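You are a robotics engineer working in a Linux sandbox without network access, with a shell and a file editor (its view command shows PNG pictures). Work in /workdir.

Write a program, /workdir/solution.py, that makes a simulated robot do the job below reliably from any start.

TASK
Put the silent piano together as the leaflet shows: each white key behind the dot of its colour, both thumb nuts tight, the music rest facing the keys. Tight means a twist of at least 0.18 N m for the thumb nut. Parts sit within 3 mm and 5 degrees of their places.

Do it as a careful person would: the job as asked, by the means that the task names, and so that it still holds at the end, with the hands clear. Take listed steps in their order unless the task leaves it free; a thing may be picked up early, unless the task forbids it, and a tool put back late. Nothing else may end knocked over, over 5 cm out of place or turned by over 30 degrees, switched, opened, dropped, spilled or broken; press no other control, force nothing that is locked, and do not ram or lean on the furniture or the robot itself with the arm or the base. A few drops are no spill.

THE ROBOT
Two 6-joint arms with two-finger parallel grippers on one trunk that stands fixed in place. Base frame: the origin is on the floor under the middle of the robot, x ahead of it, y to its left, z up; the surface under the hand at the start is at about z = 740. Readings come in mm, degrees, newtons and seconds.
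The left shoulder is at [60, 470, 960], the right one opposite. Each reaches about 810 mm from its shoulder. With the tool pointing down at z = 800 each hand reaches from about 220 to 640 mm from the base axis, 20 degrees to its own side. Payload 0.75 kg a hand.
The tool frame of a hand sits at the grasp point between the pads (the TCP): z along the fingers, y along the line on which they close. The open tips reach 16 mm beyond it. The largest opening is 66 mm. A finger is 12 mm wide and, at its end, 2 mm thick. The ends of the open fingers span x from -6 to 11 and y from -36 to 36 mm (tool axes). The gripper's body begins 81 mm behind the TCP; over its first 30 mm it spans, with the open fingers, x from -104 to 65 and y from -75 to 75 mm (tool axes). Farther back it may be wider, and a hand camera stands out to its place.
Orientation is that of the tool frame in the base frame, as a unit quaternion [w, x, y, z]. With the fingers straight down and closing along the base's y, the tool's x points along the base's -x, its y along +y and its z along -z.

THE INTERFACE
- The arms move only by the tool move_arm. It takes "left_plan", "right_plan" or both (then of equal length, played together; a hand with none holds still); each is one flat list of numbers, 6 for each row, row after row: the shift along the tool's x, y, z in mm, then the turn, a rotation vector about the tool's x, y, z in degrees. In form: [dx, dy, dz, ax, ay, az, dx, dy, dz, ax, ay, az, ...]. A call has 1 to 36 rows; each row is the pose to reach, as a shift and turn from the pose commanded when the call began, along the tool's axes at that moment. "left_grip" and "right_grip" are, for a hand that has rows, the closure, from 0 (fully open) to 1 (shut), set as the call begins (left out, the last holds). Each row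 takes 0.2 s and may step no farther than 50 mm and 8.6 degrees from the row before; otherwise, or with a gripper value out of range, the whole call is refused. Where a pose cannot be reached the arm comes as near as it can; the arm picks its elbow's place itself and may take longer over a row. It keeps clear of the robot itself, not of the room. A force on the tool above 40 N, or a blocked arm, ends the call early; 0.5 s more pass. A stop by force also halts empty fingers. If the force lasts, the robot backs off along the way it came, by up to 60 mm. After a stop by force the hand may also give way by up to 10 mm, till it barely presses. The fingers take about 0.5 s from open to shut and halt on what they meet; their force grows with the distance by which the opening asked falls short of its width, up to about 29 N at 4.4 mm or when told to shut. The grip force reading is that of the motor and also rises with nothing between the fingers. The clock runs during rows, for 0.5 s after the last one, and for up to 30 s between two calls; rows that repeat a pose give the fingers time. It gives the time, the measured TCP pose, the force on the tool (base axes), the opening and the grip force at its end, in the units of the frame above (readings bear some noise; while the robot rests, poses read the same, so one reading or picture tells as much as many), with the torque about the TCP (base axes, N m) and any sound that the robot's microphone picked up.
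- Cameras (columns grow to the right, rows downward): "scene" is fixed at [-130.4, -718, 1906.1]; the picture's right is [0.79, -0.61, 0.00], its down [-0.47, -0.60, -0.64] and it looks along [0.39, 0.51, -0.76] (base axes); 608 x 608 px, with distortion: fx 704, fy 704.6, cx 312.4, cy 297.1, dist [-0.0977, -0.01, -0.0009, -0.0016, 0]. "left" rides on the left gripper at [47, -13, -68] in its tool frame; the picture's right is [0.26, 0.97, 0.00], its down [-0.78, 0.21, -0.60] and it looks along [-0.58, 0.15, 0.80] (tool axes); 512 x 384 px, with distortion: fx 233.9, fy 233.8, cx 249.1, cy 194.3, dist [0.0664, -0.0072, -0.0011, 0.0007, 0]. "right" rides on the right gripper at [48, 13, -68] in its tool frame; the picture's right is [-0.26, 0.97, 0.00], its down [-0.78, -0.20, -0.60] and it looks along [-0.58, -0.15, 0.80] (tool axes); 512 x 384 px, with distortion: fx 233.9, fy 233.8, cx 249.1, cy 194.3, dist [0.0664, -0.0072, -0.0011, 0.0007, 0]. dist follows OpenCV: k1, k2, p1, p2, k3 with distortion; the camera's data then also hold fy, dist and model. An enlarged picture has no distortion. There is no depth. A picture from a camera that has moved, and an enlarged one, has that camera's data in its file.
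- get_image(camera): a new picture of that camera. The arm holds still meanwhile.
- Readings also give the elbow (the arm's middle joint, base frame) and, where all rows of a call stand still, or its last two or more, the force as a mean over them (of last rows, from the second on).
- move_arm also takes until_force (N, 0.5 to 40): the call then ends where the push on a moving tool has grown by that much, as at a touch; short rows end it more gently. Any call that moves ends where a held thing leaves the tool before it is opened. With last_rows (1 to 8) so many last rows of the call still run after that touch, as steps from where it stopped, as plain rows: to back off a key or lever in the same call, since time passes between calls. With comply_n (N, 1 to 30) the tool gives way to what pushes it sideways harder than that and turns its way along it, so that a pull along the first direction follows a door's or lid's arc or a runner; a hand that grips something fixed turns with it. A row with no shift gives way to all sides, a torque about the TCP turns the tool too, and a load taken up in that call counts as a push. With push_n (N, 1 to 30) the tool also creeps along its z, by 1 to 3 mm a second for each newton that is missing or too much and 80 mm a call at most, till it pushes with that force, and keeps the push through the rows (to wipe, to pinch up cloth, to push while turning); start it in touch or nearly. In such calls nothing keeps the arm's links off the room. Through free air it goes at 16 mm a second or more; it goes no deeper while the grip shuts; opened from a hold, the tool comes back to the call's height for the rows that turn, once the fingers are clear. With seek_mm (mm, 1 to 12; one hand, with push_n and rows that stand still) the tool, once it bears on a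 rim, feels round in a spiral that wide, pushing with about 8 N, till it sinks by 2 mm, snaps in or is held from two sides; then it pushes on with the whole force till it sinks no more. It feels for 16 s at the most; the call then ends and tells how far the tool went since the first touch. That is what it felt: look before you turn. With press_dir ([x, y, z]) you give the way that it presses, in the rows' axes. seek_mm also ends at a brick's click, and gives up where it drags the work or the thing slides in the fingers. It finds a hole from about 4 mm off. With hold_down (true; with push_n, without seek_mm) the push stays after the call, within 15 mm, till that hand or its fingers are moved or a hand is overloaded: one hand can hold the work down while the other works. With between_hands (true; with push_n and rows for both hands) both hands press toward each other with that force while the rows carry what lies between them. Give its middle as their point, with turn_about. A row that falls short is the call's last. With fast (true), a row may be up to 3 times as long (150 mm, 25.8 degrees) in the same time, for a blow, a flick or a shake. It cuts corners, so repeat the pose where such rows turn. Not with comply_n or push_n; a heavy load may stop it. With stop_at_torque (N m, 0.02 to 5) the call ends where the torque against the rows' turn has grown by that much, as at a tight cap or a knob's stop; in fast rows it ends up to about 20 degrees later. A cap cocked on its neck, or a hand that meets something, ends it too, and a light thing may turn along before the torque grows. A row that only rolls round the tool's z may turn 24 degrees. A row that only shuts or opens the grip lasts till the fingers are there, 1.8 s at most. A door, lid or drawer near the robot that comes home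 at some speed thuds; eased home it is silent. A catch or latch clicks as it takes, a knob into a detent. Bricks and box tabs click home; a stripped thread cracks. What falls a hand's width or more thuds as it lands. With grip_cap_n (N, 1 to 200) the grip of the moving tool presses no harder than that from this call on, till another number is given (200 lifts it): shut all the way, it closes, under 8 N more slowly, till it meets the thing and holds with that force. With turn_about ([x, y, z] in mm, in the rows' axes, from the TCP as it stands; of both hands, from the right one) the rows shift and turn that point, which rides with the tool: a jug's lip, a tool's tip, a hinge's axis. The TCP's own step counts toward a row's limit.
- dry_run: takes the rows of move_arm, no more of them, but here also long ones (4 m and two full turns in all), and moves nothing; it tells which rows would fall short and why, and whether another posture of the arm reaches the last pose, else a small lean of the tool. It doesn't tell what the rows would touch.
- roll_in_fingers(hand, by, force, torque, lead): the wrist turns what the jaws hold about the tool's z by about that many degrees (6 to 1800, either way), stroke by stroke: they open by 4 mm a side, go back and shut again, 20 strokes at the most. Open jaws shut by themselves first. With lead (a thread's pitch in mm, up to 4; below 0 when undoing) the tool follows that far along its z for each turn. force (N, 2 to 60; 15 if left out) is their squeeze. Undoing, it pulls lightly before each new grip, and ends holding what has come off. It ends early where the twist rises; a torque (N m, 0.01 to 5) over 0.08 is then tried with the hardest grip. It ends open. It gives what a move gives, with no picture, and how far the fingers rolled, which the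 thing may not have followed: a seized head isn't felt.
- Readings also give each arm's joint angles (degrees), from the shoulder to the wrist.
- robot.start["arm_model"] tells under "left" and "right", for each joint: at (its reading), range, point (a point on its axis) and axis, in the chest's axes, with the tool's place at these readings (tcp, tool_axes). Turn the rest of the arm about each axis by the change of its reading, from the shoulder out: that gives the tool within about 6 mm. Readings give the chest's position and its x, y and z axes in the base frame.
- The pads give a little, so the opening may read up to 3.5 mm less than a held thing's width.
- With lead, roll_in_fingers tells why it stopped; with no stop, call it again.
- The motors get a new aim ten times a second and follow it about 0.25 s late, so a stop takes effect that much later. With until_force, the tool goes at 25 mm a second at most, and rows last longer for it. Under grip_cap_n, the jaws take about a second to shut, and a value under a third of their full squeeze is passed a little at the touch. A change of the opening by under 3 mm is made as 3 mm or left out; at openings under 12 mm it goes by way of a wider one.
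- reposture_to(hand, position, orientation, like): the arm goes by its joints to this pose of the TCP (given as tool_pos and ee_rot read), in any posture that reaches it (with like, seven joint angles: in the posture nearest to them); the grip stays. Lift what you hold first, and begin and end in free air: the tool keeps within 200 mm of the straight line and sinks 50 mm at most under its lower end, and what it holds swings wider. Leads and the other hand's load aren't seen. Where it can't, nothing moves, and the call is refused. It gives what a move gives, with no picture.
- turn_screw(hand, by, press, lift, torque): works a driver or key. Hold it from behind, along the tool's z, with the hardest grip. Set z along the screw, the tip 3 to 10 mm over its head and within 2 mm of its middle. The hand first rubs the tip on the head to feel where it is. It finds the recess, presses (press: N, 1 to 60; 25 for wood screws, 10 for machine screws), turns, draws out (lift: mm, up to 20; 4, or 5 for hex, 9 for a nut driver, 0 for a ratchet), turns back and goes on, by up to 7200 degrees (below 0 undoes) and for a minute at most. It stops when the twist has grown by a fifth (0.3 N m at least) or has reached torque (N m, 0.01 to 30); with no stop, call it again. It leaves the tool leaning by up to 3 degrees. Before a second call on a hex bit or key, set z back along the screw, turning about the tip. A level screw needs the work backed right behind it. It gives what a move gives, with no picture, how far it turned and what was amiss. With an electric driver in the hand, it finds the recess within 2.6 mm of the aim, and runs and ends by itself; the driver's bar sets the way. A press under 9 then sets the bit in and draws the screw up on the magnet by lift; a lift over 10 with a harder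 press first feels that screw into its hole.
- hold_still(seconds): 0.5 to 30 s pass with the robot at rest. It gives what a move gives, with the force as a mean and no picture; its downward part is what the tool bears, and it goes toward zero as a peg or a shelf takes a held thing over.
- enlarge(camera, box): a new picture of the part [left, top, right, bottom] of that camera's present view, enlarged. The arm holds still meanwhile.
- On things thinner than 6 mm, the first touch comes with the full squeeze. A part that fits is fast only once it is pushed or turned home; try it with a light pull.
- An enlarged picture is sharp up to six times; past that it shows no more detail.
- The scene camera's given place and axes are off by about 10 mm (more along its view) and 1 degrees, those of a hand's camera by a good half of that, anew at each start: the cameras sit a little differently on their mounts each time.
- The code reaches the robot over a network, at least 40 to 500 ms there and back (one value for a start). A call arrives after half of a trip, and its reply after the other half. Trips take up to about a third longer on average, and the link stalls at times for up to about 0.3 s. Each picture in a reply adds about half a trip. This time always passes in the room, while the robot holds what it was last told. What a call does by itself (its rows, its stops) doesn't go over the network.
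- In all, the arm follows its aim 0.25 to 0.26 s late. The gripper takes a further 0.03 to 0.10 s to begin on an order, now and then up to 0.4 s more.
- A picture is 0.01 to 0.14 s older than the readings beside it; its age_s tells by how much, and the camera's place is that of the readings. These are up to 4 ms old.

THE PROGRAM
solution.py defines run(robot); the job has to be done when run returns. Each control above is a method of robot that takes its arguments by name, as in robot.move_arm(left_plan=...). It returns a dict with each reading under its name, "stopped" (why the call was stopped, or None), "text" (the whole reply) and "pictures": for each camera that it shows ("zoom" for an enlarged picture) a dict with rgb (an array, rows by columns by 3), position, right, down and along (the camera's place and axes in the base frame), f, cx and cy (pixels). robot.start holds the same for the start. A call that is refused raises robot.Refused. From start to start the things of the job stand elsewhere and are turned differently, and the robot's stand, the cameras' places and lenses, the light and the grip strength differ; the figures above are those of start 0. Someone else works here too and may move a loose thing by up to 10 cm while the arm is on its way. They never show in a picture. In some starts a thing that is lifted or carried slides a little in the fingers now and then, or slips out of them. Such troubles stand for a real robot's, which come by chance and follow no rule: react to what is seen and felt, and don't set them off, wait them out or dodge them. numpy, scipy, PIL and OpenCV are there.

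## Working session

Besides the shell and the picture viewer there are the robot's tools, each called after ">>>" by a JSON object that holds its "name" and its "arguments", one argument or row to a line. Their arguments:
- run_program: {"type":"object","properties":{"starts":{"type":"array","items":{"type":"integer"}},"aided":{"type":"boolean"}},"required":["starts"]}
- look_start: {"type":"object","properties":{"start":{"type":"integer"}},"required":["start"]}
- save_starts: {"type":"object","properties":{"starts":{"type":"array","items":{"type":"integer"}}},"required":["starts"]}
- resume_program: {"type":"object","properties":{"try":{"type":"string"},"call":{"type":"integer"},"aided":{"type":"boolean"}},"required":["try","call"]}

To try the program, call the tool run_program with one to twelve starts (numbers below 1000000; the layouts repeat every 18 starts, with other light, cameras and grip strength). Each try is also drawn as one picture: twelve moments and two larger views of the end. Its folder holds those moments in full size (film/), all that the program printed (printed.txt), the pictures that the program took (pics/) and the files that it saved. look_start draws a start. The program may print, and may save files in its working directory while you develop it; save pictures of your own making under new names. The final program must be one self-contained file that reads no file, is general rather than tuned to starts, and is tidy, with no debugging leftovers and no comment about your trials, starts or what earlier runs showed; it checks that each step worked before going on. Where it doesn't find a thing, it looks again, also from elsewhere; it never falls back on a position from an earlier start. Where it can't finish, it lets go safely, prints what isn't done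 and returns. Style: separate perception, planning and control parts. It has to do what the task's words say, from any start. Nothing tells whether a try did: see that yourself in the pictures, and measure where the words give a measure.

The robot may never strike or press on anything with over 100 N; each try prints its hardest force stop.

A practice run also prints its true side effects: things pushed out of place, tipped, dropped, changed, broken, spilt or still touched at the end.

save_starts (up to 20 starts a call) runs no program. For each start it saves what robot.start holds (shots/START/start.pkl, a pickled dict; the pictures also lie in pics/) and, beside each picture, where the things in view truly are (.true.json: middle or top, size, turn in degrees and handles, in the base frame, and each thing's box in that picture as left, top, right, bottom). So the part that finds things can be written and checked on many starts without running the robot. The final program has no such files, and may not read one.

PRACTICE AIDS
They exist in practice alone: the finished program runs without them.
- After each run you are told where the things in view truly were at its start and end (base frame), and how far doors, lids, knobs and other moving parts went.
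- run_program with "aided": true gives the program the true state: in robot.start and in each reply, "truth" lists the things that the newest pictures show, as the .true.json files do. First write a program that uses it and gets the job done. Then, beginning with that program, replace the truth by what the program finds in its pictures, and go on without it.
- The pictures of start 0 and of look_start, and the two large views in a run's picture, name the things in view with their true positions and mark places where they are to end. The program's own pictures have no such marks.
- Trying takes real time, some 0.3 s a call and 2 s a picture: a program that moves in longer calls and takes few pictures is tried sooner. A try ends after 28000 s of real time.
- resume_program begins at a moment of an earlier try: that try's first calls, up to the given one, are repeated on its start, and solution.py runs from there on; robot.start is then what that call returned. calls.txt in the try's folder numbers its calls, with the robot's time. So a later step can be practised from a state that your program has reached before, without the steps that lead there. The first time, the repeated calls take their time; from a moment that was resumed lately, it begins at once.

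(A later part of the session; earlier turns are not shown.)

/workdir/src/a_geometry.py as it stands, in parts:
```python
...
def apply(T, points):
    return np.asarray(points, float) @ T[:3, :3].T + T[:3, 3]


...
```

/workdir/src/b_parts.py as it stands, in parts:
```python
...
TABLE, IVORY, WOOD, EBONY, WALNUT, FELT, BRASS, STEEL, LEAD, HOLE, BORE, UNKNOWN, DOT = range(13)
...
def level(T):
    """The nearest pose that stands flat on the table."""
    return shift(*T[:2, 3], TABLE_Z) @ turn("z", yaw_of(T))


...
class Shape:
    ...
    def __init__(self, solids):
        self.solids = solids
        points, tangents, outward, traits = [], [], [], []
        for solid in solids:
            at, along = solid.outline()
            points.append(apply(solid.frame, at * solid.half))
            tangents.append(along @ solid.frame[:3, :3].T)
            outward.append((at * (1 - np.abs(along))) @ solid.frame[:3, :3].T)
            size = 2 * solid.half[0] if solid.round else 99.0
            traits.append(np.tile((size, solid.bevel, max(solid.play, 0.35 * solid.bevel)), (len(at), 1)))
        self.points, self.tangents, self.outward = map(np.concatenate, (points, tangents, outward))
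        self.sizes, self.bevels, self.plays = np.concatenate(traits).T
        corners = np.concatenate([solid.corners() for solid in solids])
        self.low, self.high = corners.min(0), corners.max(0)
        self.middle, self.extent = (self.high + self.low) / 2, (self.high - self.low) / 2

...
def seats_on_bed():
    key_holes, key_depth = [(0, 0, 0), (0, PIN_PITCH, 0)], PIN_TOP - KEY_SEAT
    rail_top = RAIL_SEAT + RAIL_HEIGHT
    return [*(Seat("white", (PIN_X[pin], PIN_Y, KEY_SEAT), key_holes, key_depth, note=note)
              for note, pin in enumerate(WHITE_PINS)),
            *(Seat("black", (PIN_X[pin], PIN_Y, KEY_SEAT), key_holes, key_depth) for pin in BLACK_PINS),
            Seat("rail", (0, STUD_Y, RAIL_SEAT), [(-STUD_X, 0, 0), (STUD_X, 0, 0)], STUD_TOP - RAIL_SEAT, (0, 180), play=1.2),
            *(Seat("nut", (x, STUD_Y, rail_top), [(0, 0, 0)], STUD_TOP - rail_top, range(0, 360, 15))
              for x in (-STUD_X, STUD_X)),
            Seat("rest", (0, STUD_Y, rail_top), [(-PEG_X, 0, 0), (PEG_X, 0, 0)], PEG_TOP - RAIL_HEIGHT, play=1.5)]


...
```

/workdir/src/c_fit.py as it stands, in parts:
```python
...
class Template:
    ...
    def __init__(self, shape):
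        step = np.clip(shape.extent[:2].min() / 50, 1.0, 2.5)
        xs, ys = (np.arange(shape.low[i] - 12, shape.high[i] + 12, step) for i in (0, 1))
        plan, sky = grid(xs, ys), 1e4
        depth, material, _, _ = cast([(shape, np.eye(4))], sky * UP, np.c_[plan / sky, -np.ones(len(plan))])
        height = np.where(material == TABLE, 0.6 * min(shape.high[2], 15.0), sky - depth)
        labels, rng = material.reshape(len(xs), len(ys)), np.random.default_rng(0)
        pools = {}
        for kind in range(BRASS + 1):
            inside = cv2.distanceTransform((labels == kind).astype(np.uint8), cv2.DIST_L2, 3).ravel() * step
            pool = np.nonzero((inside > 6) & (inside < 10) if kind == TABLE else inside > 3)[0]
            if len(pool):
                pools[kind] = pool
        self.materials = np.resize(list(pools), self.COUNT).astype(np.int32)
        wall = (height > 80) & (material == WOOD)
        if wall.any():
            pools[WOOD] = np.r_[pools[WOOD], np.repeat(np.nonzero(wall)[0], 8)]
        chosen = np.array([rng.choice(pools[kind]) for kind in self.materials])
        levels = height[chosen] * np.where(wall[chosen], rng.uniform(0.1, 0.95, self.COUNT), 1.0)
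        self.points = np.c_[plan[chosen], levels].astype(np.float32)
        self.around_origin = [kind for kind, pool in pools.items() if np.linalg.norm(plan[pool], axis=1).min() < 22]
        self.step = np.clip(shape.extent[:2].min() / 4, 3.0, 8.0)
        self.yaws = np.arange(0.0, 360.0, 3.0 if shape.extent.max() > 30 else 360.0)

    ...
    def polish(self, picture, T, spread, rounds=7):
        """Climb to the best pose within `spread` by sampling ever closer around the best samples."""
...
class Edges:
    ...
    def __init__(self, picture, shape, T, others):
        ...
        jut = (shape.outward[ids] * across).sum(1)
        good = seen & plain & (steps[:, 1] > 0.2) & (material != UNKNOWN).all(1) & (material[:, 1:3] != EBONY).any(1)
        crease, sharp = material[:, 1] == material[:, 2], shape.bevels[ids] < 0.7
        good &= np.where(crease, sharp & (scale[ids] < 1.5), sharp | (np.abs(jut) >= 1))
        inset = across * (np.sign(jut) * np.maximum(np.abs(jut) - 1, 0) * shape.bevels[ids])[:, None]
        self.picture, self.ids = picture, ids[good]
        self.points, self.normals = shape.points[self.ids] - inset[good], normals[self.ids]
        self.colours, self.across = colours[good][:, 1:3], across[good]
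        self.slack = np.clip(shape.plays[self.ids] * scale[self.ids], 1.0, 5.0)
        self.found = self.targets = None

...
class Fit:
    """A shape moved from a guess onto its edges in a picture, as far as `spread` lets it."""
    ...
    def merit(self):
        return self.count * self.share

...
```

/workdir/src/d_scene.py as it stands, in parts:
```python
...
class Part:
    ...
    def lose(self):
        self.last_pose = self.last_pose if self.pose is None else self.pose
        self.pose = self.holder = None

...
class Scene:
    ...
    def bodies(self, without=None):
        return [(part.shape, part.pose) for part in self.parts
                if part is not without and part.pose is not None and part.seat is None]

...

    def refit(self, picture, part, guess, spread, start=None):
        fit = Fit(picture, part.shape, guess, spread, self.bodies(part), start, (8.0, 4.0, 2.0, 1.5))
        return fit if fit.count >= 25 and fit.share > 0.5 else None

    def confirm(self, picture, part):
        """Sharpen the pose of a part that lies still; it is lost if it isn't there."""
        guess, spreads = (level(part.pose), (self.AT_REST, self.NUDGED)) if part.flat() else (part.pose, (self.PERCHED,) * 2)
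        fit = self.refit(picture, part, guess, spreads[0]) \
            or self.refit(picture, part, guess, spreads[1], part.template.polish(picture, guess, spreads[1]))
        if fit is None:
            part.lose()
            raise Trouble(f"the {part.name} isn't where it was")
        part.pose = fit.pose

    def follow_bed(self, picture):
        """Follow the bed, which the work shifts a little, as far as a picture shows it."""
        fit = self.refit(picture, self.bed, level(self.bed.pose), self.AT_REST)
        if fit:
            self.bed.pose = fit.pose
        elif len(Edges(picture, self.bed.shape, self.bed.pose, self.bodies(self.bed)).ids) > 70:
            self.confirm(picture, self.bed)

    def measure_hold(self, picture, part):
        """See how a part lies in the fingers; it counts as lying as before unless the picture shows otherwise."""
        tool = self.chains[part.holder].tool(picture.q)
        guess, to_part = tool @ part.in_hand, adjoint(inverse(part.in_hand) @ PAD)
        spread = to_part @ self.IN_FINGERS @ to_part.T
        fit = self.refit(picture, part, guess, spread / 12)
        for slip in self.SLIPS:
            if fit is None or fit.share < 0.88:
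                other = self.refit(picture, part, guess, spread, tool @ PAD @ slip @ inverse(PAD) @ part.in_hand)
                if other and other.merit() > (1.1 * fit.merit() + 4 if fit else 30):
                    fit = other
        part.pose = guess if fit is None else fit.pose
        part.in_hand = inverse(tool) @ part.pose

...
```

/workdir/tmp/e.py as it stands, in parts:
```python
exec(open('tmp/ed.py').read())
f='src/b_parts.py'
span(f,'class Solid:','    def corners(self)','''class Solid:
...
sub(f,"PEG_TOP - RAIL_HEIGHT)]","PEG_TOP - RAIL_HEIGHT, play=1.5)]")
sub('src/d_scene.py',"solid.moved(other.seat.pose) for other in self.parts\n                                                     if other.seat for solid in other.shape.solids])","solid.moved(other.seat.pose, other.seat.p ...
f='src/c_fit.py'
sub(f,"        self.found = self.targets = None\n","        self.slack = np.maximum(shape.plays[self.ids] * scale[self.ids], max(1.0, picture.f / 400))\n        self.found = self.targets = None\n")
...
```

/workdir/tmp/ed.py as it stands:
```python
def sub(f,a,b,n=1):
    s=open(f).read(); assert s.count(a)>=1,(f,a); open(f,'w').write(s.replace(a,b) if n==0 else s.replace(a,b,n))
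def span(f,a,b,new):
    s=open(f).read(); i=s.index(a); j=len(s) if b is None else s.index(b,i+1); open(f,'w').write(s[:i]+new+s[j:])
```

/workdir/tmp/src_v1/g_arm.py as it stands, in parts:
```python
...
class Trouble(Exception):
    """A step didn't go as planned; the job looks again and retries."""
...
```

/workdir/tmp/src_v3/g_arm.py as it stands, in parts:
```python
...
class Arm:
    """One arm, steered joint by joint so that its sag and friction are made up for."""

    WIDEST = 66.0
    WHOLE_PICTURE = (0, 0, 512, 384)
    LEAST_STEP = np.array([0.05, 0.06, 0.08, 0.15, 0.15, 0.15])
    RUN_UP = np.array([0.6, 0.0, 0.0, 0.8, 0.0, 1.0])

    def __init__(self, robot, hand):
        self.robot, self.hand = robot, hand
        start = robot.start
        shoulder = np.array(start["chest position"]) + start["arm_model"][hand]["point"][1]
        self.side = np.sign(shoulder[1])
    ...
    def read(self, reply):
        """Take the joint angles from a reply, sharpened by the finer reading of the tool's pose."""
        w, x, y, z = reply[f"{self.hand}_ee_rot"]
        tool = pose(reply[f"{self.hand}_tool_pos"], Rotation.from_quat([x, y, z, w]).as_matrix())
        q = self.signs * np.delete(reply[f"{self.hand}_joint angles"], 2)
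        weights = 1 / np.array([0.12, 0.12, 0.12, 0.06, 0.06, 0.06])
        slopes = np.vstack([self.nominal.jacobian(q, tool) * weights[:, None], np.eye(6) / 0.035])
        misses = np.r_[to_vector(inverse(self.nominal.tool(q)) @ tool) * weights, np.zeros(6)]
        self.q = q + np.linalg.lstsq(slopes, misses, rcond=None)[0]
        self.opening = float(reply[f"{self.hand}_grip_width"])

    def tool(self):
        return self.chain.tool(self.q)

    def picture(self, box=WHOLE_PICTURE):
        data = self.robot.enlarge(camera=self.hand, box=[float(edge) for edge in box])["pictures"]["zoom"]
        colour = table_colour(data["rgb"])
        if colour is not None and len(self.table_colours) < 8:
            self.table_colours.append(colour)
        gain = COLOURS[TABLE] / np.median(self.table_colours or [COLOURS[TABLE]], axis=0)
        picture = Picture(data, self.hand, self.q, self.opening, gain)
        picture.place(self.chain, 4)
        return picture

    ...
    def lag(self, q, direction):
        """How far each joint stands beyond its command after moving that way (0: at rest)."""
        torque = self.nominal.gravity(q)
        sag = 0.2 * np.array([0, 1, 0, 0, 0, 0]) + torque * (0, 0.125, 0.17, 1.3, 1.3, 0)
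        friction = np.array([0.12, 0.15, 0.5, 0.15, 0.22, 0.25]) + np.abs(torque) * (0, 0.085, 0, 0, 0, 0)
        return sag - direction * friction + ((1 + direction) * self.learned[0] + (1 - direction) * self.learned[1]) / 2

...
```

```bash
cd /workdir; rm -rf tmp/src_v4; cp -r src tmp/src_v4; cat > tmp/p1.py <<'EOF'
exec(open('tmp/ed.py').read())
B,C,D,G,H,I='src/b_parts.py','src/c_fit.py','src/d_scene.py','src/g_arm.py','src/h_job.py','src/i_job.py'
sub(B,"(0, 180), play=1.2)","(0, 180), play=2.0)")
sub(B,"""        self.sizes, self.bevels, self.plays = np.concatenate(traits).T
""","""        self.sizes, self.bevels, plays = np.concatenate(traits).T
        self.plays = np.maximum(plays, self.bevels * np.where(self.points[:, 2] < 0.1, 0.8, 0.35))
""")
sub(B,"(size, solid.bevel, max(solid.play, 0.35 * solid.bevel))","(size, solid.bevel, solid.play)")
sub(C,"scale[self.ids], 1.0, 5.0)","scale[self.ids], 1.0, 7.0)")
sub(C,"""        pools = {}
""","""        tops = np.float32(height * (material != UNKNOWN)).reshape(labels.shape)
        in_the_open = cv2.dilate(tops, np.ones((2 * round(7 / step) + 1,) * 2, np.uint8)).ravel() < height + 8
        pools = {}
""")
sub(C,"else inside > 3)[0]\n            if len(pool):","else (inside > 3) & in_the_open)[0]\n            if len(pool) * step ** 2 > 40:")
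span(D,"    def refit(self","    def confirm(",'''    def close_fit(self, picture, part, guess, spread, start=None):
        return Fit(picture, part.shape, guess, spread, self.bodies(part), start, (8.0, 4.0, 2.0, 1.5))

    def refit(self, picture, part, guess, spread, start=None):
        """A close fit if it is a good one, else None."""
        fit = self.close_fit(picture, part, guess, spread, start)
        return fit if fit.count >= 25 and fit.share > 0.5 else None

''')
span(D,"    def follow_bed(","    def measure_hold(",'''    def follow_bed(self, picture):
        """Follow the bed, which the work shifts a little, as far as a picture shows it."""
        bed, guess = self.bed, level(self.bed.pose)
        fit = self.close_fit(picture, bed, guess, self.AT_REST)
        if fit.share < 0.5 and len(fit.edges.ids) > 70:
            nudged = self.close_fit(picture, bed, guess, self.NUDGED, bed.template.polish(picture, guess, self.NUDGED))
            if nudged.share > 0.45 and nudged.merit() > 1.5 * fit.merit():
                fit = nudged
            elif fit.share < 0.3:
                bed.lose()
                raise Trouble("the key bed isn't where it was")
        if fit.count >= 25 and fit.share > 0.4:
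            bed.pose = fit.pose

''')
span(G,"    def picture(self","        colour = table_colour",'''    def picture(self):
        """An undistorted picture, taken anew if the arm had not yet come to rest."""
        data = self.robot.enlarge(camera=self.hand, box=self.WHOLE_PICTURE)["pictures"]["zoom"]
        if np.linalg.norm(apply(self.nominal.tool(self.q), self.chain.mount[:3, 3]) - data["position"]) > 3:
            self.read(self.robot.hold_still(seconds=0.5))
            data = self.robot.enlarge(camera=self.hand, box=self.WHOLE_PICTURE)["pictures"]["zoom"]
''')
sub(G,"WHOLE_PICTURE = (0, 0, 512, 384)","WHOLE_PICTURE = [0.0, 0.0, 512.0, 384.0]")
sub(G,"0.15, 0.5, 0.15, 0.22","0.15, 0.35, 0.15, 0.22")
sub(G,"""_grip_width"])
""","""_grip_width"])
        self.moment = np.array(reply[f"{self.hand}_moment"], float)
""")
EOF
python3 tmp/p1.py; cat tmp/b4.py; cat tmp/b2.py | head -40; ls runs | tail -15
```

```text
exec(open('/workdir/dev/lib.py').read())
for s,n0 in ((1,141),(5,95),(2,310)):
    L,ch,pic=load('runs/014_start%d'%s); bed=L['pics'][n0]['parts'][0][1]
    for n in range(n0+1,n0+12):
        sc=scene_at(L,ch,n); p=pic(n)
        if p.opening<60: continue
        T=sc.bed.template; sc.bed.pose=None
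        f=Fit(p,sc.bed.shape,level(bed),sc.AT_REST,sc.bodies(sc.bed)); shown,ag=T.support(p,f.pose)
        pixels=p.pixels_of(apply(f.pose,T.points)); sh=p.shows(pixels); odds=p.odds()[(T.materials,*p.cells(pixels))]
        c=T.candidates(p,TABLE_Z,lambda P:np.linalg.norm(P-p.pose[:3,3],axis=1)<620,3)
        print(s,n,f.count,'%.2f'%f.share,'shown',shown,'odds',np.array([odds[sh&(T.materials==k)].mean() if (sh&(T.materials==k)).any() else 9 for k in sorted(set(T.materials))]),'score %.2f'%T.score(p,f.pose[None])[0],[np.round(gap(g,bed)) for g in c][:2])
    print(sorted(set(T.materials)),T.around_origin)
exec(open('/workdir/dev/lib.py').read())
import re
rows=[]; rng=np.random.default_rng(0)
for s in (1,2,4,5,7,9,11):
    run='runs/014_start%d'%s; L,ch,pic=load(run); txt=open(run+'/notes.txt').read()
    ns=[int(n) for n in re.findall(r'bed pic (\d+)',txt)][::3]+[int(n) for n in re.findall(r'hold pic (\d+)[^\n]*\n[^\n]*TROUBLE in confirm the key bed',txt)][:4]
    for n in ns:
        sc=scene_at(L,ch,n); p=pic(n); P=sc.held()
        if sc.bed.pose is None: continue
        if P: P.pose=ch[P.holder].tool(p.q)@P.in_hand
        for nut in sc.parts:
            if nut.kind=='nut' and nut.pose is not None and nut.pose[2,3]>780 and nut.seat is None and not nut.holder: nut.stud=sc.seats[0]
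        out=[s,n,sum(q.seat is not None for q in sc.parts)]
        for d in (0,12,40):
            a=rng.uniform(0,6.3); G=level(sc.bed.pose)@shift(d*np.cos(a),d*np.sin(a))
            f=Fit(p,sc.bed.shape,G,sc.AT_REST,sc.bodies(sc.bed),None,(8.,4.,2.,1.5)); v=to_vector(inverse(sc.bed.pose)@f.pose)
            shown,agree=sc.bed.template.support(p,f.pose); out+=[len(f.edges.ids),f.count,f.share,f.doubt(),np.hypot(*v[:2]),agree]
        rows.append(out)
R=np.array(rows); np.save(sys.argv[1],R); print(len(R))
for k,name in enumerate(('true','12mm','40mm')):
    X=R[:,3+6*k:9+6*k]; print(name); print(np.percentile(X,[0,2,10,50,90,98,100],axis=0))
print(R[np.argsort(R[:,5])[:14],:9])
013_start3
013_start7
013_start9
014_start0
014_start1
014_start10
014_start11
014_start2
014_start3
014_start4
014_start5
014_start6
014_start7
014_start8
014_start9
```

```bash
cd /workdir; time python3 tmp/b4.py 2>&1 | cut -c1-190; df -h /workdir | tail -1
```

```text
1 143 1187 0.95 shown [0.96 0.92 1.   0.65] odds [-0.35  0.99  0.98  0.88  0.98] score 0.63 [array([3., 0.]), array([22.,  3.])]
1 144 1134 0.94 shown [0.96 0.77 1.   0.69] odds [-0.19  1.    0.98  0.92  0.75] score 0.61 [array([14.,  0.])]
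1 145 1140 0.97 shown [0.88 1.   1.   0.65] odds [-0.42  1.    0.94  0.85  0.91] score 0.59 [array([14.,  3.])]
1 146 1006 0.94 shown [1.   0.38 1.   0.92] odds [-0.11  0.94  0.99  0.75  0.86] score 0.55 [array([14.,  0.])]
1 147 982 0.93 shown [0.85 0.88 1.   0.58] odds [-0.37  1.    0.96  0.95  0.88] score 0.57 [array([7., 0.]), array([30.,  3.])]
1 148 941 0.97 shown [0.81 0.94 0.92 0.4 ] odds [0.19 0.96 0.95 0.74 0.98] score 0.56 [array([7., 0.])]
1 149 1285 0.96 shown [1.   0.98 1.   0.94] odds [0.14 1.   0.98 0.87 0.93] score 0.77 [array([7., 0.]), array([30.,  3.])]
1 150 1186 0.97 shown [0.92 1.   1.   0.56] odds [-0.2   0.96  0.94  0.7   0.91] score 0.57 [array([23.,  3.])]
1 151 1180 0.96 shown [0.9  1.   1.   0.94] odds [0.05 0.99 0.97 0.89 0.93] score 0.73 [array([7., 0.]), array([30.,  0.])]
1 152 0 0.00 shown [0. 0. 0. 0.] odds [9 9 9 9 9] score 0.00 []
[np.int32(0), np.int32(1), np.int32(2), np.int32(3), np.int32(4)] [1, 2]
5 97 1158 0.96 shown [1.   0.4  1.   0.67] odds [-0.32  0.99  1.    0.92  0.94] score 0.55 [array([14.,  4.]), array([38.,  4.])]
5 98 1214 0.95 shown [0.85 0.88 0.94 0.58] odds [-0.08  0.97  0.95  0.86  0.94] score 0.59 [array([14.,  1.])]
5 99 1158 0.93 shown [0.92 0.96 1.   0.81] odds [-0.46  1.    0.99  0.91  0.96] score 0.65 [array([14.,  1.])]
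5 100 1268 0.87 shown [0.92 1.   1.   0.71] odds [0.16 1.   1.   0.98 0.89] score 0.73 [array([6., 1.]), array([31.,  4.])]
5 101 1106 0.91 shown [1.   0.73 1.   0.98] odds [-0.15  0.96  0.98  0.95  0.87] score 0.67 [array([23.,  1.])]
5 102 949 0.91 shown [0.9  0.79 1.   0.71] odds [0.22 1.   0.99 0.98 0.8 ] score 0.67 [array([14.,  4.])]
5 103 1156 0.94 shown [1.   0.69 1.   0.92] odds [-0.56  0.9   0.98  0.8   0.86] score 0.56 [array([14.,  7.])]
5 104 1184 0.91 shown [0.96 1.   1.   0.77] odds [-0.31  0.99  0.99  0.94  0.86] score 0.66 [array([14.,  4.]), array([38.,  2.])]
5 105 85 1.00 shown [0.   0.   0.   0.21] odds [1. 9. 9. 9. 1.] score 0.06 []
5 106 1088 0.77 shown [0.92 0.88 1.   0.62] odds [0.39 1.   1.   0.96 0.9 ] score 0.72 [array([6., 1.]), array([23., 10.])]
[np.int32(0), np.int32(1), np.int32(2), np.int32(3), np.int32(4)] [1, 2, 3]
2 312 898 0.92 shown [0.81 0.75 1.   0.67] odds [0.17 0.99 0.56 0.99 0.87] score 0.58 [array([19.,  7.])]
2 313 1067 0.94 shown [1.   0.46 1.   0.81] odds [-0.44  1.    0.76  0.94  0.88] score 0.53 [array([10.,  4.])]
2 314 1236 0.96 shown [1.   0.73 1.   0.85] odds [-0.15  0.95  0.7   0.84  0.79] score 0.58 [array([10.,  1.])]
2 315 1235 0.95 shown [0.98 0.92 1.   0.58] odds [-0.56  0.98  0.73  0.93  0.74] score 0.50 [array([12., 10.])]
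2 316 1239 0.95 shown [0.98 0.94 0.94 0.73] odds [-0.19  0.98  0.75  0.85  0.84] score 0.59 [array([10.,  1.])]
2 317 841 0.89 shown [0.79 0.75 1.   0.81] odds [-0.17  0.99  0.55  0.9   0.85] score 0.54 [array([10.,  1.])]
2 318 1186 0.96 shown [0.96 0.98 1.   0.85] odds [-0.37  0.98  0.73  0.83  0.86] score 0.58 [array([10.,  1.])]
2 319 1280 0.96 shown [1.   0.67 1.   0.56] odds [0.1  0.91 0.7  0.85 0.79] score 0.55 [array([10.,  5.])]
2 320 438 0.66 shown [0.31 0.21 0.48 0.5 ] odds [-0.27  0.64  0.95  0.98  0.97] score 0.25 [array([12.,  4.])]
2 321 1110 0.94 shown [0.92 0.94 0.88 0.65] odds [-0.12  0.96  0.87  0.92  0.91] score 0.60 [array([10.,  1.]), array([31.,  8.])]
[np.int32(0), np.int32(1), np.int32(2), np.int32(3), np.int32(4)] [1, 2, 3]
/dev/vda        252G  5.2G   76G   7% /
real	0m21.094s
user	0m20.433s
sys	0m0.483s
```

```bash
cd /workdir; grep -h -B6 -A3 "left the tool\|leaves the tool\|left the hand\|slipped" runs/014_start{0,2,3,4}/notes.txt | cut -c1-200 | head -70
```

```text
[240 505]   confirm black key pic 86 [ 0.45  0.76 -0.02  0.03  0.02 -0.08] n107 s0.98 d0.18
[241 509]   ease [ 1.18  0.38  2.04  0.18 -0.07 -0.11] dq [-0.06 -0.14 -0.22  0.6   0.14 -0.5 ] [ 1  1 -1 -1 -1  1]
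[242 511]   ease [ 0.89  0.29  0.01  0.2   0.07 -0.07] dq [-0.09  0.1  -0.25  0.65 -0.01 -0.56] [ 1  1 -1 -1 -1  1]
[243 512]   grip 0.0 -> 11.4
[245 514]   hold pic 87 [-0.07  0.14 -0.25  0.36 -0.01  0.1 ] n124 s0.89 d0.17
[245 514] INSERT black key [50.36 20.   23.5 ] lift 9.4 q [  55.   60.   49.  -28.   55. -120.]
[246 518] move_arm stopped in row 10 (right hand): the held thing left the tool; the commanded pose is now the measured one ['stopped in row 10 (right hand): the held thing left the tool; the commande
[246 518] TROUBLE in insert the right arm was stopped in row 10 (right hand): the held thing left the tool; the commanded pose is now the measured one
[246 518] RECOVER
[248 520]   grip 0.0 -> 0.0
[251 525] look right pic 88 doubt 0.47 missing ['black']
--
[334 718]   above_seat pic 117 2.132281729591573 [-0.12 -0.01  1.6  -0.14 -0.01  2.13] - n56 s0.98 d0.29 n56 s0.98 d0.29
[334 718] SEATED black key
[334 718] FETCH black key right 0,38/12 yaw90 cost 0.7 at [ 450.89 -311.39] relay to [277. -84.]
[336 723]   confirm black key pic 118 [-0.2   0.22  0.03 -0.01  0.02 -0.12] n148 s0.98 d0.14
[337 727]   ease [ 0.86  0.87  1.15  0.05 -0.24 -0.43] dq [ 0.13 -0.08 -0.12 -0.28  0.03  0.78] [ 1  1  1 -1 -1  1]
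[338 728]   grip 0.0 -> 11.4
[339 730] move_arm stopped in row 3 (right hand): the held thing left the tool; the commanded pose is now the measured one ['stopped in row 3 (right hand): the held thing left the tool; the commanded 
[339 730] TROUBLE in fetch the right arm was stopped in row 3 (right hand): the held thing left the tool; the commanded pose is now the measured one
[339 730] RECOVER
[341 732]   grip 0.0 -> 0.0
[344 740] look right pic 119 doubt 0.47 missing ['black']
--
[272 710] FETCH black key right 0,38/12 yaw90 cost 1.1 at [ 528.61 -352.62] relay to [321.43 -18.42]
[274 716]   confirm black key pic 93 [ 0.19 -0.9  -0.1  -0.04  0.04 -0.11] n180 s0.97 d0.13
[275 720]   ease [ 0.37 -0.44  1.57  0.04 -0.2  -0.09] dq [-0.05 -0.24  0.13 -0.04 -0.09  0.07] [ 1  1  1 -1 -1  1]
[276 722]   grip 0.0 -> 11.2
[278 723]   hold pic 94 [ 0.38  0.09 -0.19  0.15  0.04  0.13] n151 s0.96 d0.13
[278 723] SET DOWN black key [321.43 -18.42]
[279 729] move_arm stopped in row 20 (right hand): the held thing left the tool; the commanded pose is now the measured one ['stopped in row 20 (right hand): the held thing left the tool; the commande
[279 729] TROUBLE in set_down the right arm was stopped in row 20 (right hand): the held thing left the tool; the commanded pose is now the measured one
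[279 729] RECOVER
[281 732]   grip 0.0 -> 0.0
[284 739] look right pic 95 doubt 0.41 missing ['black']
--
[253 589] FETCH black key right 0,38/0 yaw90 cost 0.6 at [ 362.94 -329.94] 
[255 594]   confirm black key pic 86 [-0.13  0.36 -0.34  0.01  0.02 -0.06] n137 s0.98 d0.17
[256 598]   ease [ 0.31 -0.29  0.75  0.07 -0.1  -0.12] dq [-0.08 -0.14  0.05  0.05 -0.03 -0.  ] [ 1  1  1  1 -1 -1]
[257 600]   grip 0.0 -> 11.4
[259 601]   hold pic 87 [ 0.22  0.16 -0.11  0.45  0.    0.19] n128 s0.94 d0.17
[259 601] INSERT black key [23.5 20.  23.5] lift 8.0 q [  47.   50.   63.    5.   67. -138.]
[260 604] move_arm stopped in row 6 (right hand): the held thing left the tool; the commanded pose is now the measured one ['stopped in row 6 (right hand): the held thing left the tool; the commanded 
[260 604] TROUBLE in insert the right arm was stopped in row 6 (right hand): the held thing left the tool; the commanded pose is now the measured one
[260 604] RECOVER
[262 622]   grip 0.0 -> 0.0
[265 658] look right pic 88 doubt 0.47 missing ['black']
--
[179 332] FETCH purple key left 0,38/22 yaw90 cost 0.8 at [524.14 177.23] relay to [407.  28.]
[182 341]   confirm purple key pic 62 [ 0.2  -0.29  0.12 -0.04 -0.    0.04] n218 s0.97 d0.13
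[183 344]   ease [-0.32 -0.3  -0.55  0.09 -0.03 -0.11] dq [-0.07  0.06  0.02  0.13 -0.04 -0.04] [ 1  1  1  1 -1 -1]
[184 345]   grip 0.0 -> 11.4
[186 346]   hold pic 63 [-0.15  0.12 -0.24  0.13 -0.01 -0.08] n153 s0.99 d0.12
[186 346] SET DOWN purple key [407.  28.]
[187 348] move_arm stopped in row 6 (left hand): the held thing left the tool; the commanded pose is now the measured one ['stopped in row 6 (left hand): the held thing left the tool; the commanded po
[187 348] TROUBLE in set_down the left arm was stopped in row 6 (left hand): the held thing left the tool; the commanded pose is now the measured one
[187 348] RECOVER
[189 350]   grip 0.0 -> 0.0
[192 355] look left pic 64 doubt 0.45 missing []
```

```bash
cd /workdir; cat tmp/n1.py; python3 tmp/n1.py 2>&1 | tail -32 | cut -c1-170; python3 - <<'EOF'
import re,glob,collections,numpy as np
D=collections.defaultdict(list)
for f in glob.glob('runs/014_start*/notes.txt'):
    for m in re.finditer(r'confirm (\w+ \w+) pic \d+ \[[^\]]*\] ([^\n]*)',open(f).read()):
        s=re.findall(r'n(\d+) s([\d.]+)',m.group(2))
        k=m.group(1); k='white' if k.endswith('key') and 'black' not in k else k
        if s: D[k].append((int(s[-1][0]),float(s[-1][1])))
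for k,v in D.items(): v=np.array(v); print(k,len(v),np.percentile(v[:,0],[0,10,50]),np.sort(v[:,1])[:8],np.median(v[:,1]))
EOF
```

```text
exec(open('/workdir/dev/lib.py').read())
for run in sys.argv[1:]:
    L=pickle.load(open('runs/%s/log.pkl'%run,'rb')); C=L['calls']; print(run); out=[]
    for i,(n,kw,r) in enumerate(C):
        if 'stop_at_torque' in kw:
            h='left' if 'left_plan' in kw else 'right'; p=[c for c in C[:i] if h+"_moment" in c[2]][-1][2]
            tz=lambda r:-read(r,h)[:3,2]@r[h+'_moment']
            out.append('%d: %.2f>%.2f%s'%(i,tz(p),tz(r),' STOP' if r['stopped'] else ''))
    print(' | '.join(out))
white 173 [109.  157.4 215. ] [0.85 0.85 0.86 0.87 0.88 0.9  0.92 0.92] 0.99
black key 79 [ 41.  114.4 167. ] [0.59 0.62 0.69 0.71 0.72 0.73 0.78 0.79] 0.97
key rail 10 [194.  198.5 254. ] [0.6  0.88 0.91 0.94 0.97 0.97 0.98 1.  ] 0.97
thumb nut 76 [40.  48.  52.5] [0.8  0.81 0.83 0.83 0.83 0.87 0.88 0.91] 1.0
music rest 6 [ 90.   94.5 111.5] [0.86 0.92 0.94 0.94 0.95 0.97] 0.94
key bed 1 [349. 349. 349.] [0.83] 0.83
```

```bash
cd /workdir; python3 tmp/n1.py 014_start4 2>&1 | fold -w 200 | cut -c1-200 | tail -12; grep -h "confirm black" runs/014_start*/notes.txt | grep "s0\.[5-7]" | cut -c1-150; grep -c "confirm thumb" runs/014_start*/notes.txt | tr '\n' ' '
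```

```text
014_start4
478: -0.02>-0.01 | 479: -0.01>0.03 | 488: 0.06>0.04 | 489: 0.04>0.02 | 490: 0.02>0.04 | 500: -0.03>0.05 | 501: 0.05>0.03 | 502: 0.03>0.04 | 512: -0.04>-0.02 | 513: -0.02>0.04 | 514: 0.04>0.01 | 524: -
0.05>0.04 | 525: 0.04>0.03 | 526: 0.03>0.01 | 534: -0.02>0.05 | 535: 0.05>0.05 | 543: -0.04>0.01 | 544: 0.01>0.07 | 552: -0.03>-0.22 STOP | 561: -0.03>-0.16 STOP | 568: -0.01>-0.15 STOP | 586: -0.01>-
0.07 | 595: 0.04>-0.00 | 601: 0.02>-0.08 | 607: 0.05>-0.09 | 613: 0.01>-0.09 | 619: -0.02>-0.11 | 625: 0.02>-0.10 | 635: 0.01>-0.05 | 643: 0.05>-0.09 | 651: 0.03>-0.10 | 659: 0.04>-0.10 | 667: 0.04>-0
.02 | 673: 0.06>-0.08 | 679: 0.04>-0.09 | 685: 0.02>-0.10 | 691: 0.03>-0.08 | 697: 0.01>-0.11 | 707: 0.11>-0.10 | 717: 0.04>-0.08 | 725: 0.00>-0.05 | 731: 0.04>-0.10 | 739: 0.00>-0.12 | 747: 0.02>-0.0
8 | 753: -0.04>0.03 | 761: 0.05>-0.08 STOP | 768: 0.01>-0.07 STOP | 777: 0.05>0.16 | 783: -0.03>0.10 | 789: 0.03>-0.10 STOP | 796: -0.00>-0.09 STOP | 803: 0.03>-0.07 STOP
[376 836]   confirm black key pic 128 [ 0.21  1.01  0.52  0.1  -0.05 -0.12] n253 s0.79 d0.12
[395 888]   confirm black key pic 135 [ 0.51 -0.52  0.15  0.03 -0.02 -0.19] n207 s0.71 d0.14
[427 964]   confirm black key pic 144 [-0.15  0.7   0.39  0.1  -0.04 -0.04] n236 s0.78 d0.12
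[308 673]   confirm black key pic 100 [ 2.29 -0.51 -0.67 -0.1   0.06  0.15] - - n177 s0.73 d0.25
[411 882]   confirm black key pic 131 [ 0.08 -0.45 -0.11 -0.02 -0.01  0.13] n125 s0.59 d0.20
[428 910]   confirm black key pic 138 [ 0.35 -0.07 -0.07 -0.02 -0.    0.01] n132 s0.62 d0.21
[289 522]   confirm black key pic 99 [ 0.21  0.4  -0.44 -0.11  0.03 -0.27] n130 s0.72 d0.22
[324 865]   confirm black key pic 110 [ 0.08  0.09 -0.17  0.02 -0.01  0.02] n86 s0.69 d0.16
runs/014_start0/notes.txt:0 runs/014_start1/notes.txt:0 runs/014_start10/notes.txt:0 runs/014_start11/notes.txt:24 runs/014_start2/notes.txt:2 runs/014_start3/notes.txt:0 runs/014_start4/notes.txt:2 runs/014_start5/notes.txt:0 runs/014_start6/notes.txt:0 runs/014_start7/notes.txt:23 runs/014_start8/notes.txt:0 runs/014_start9/notes.txt:25 
```

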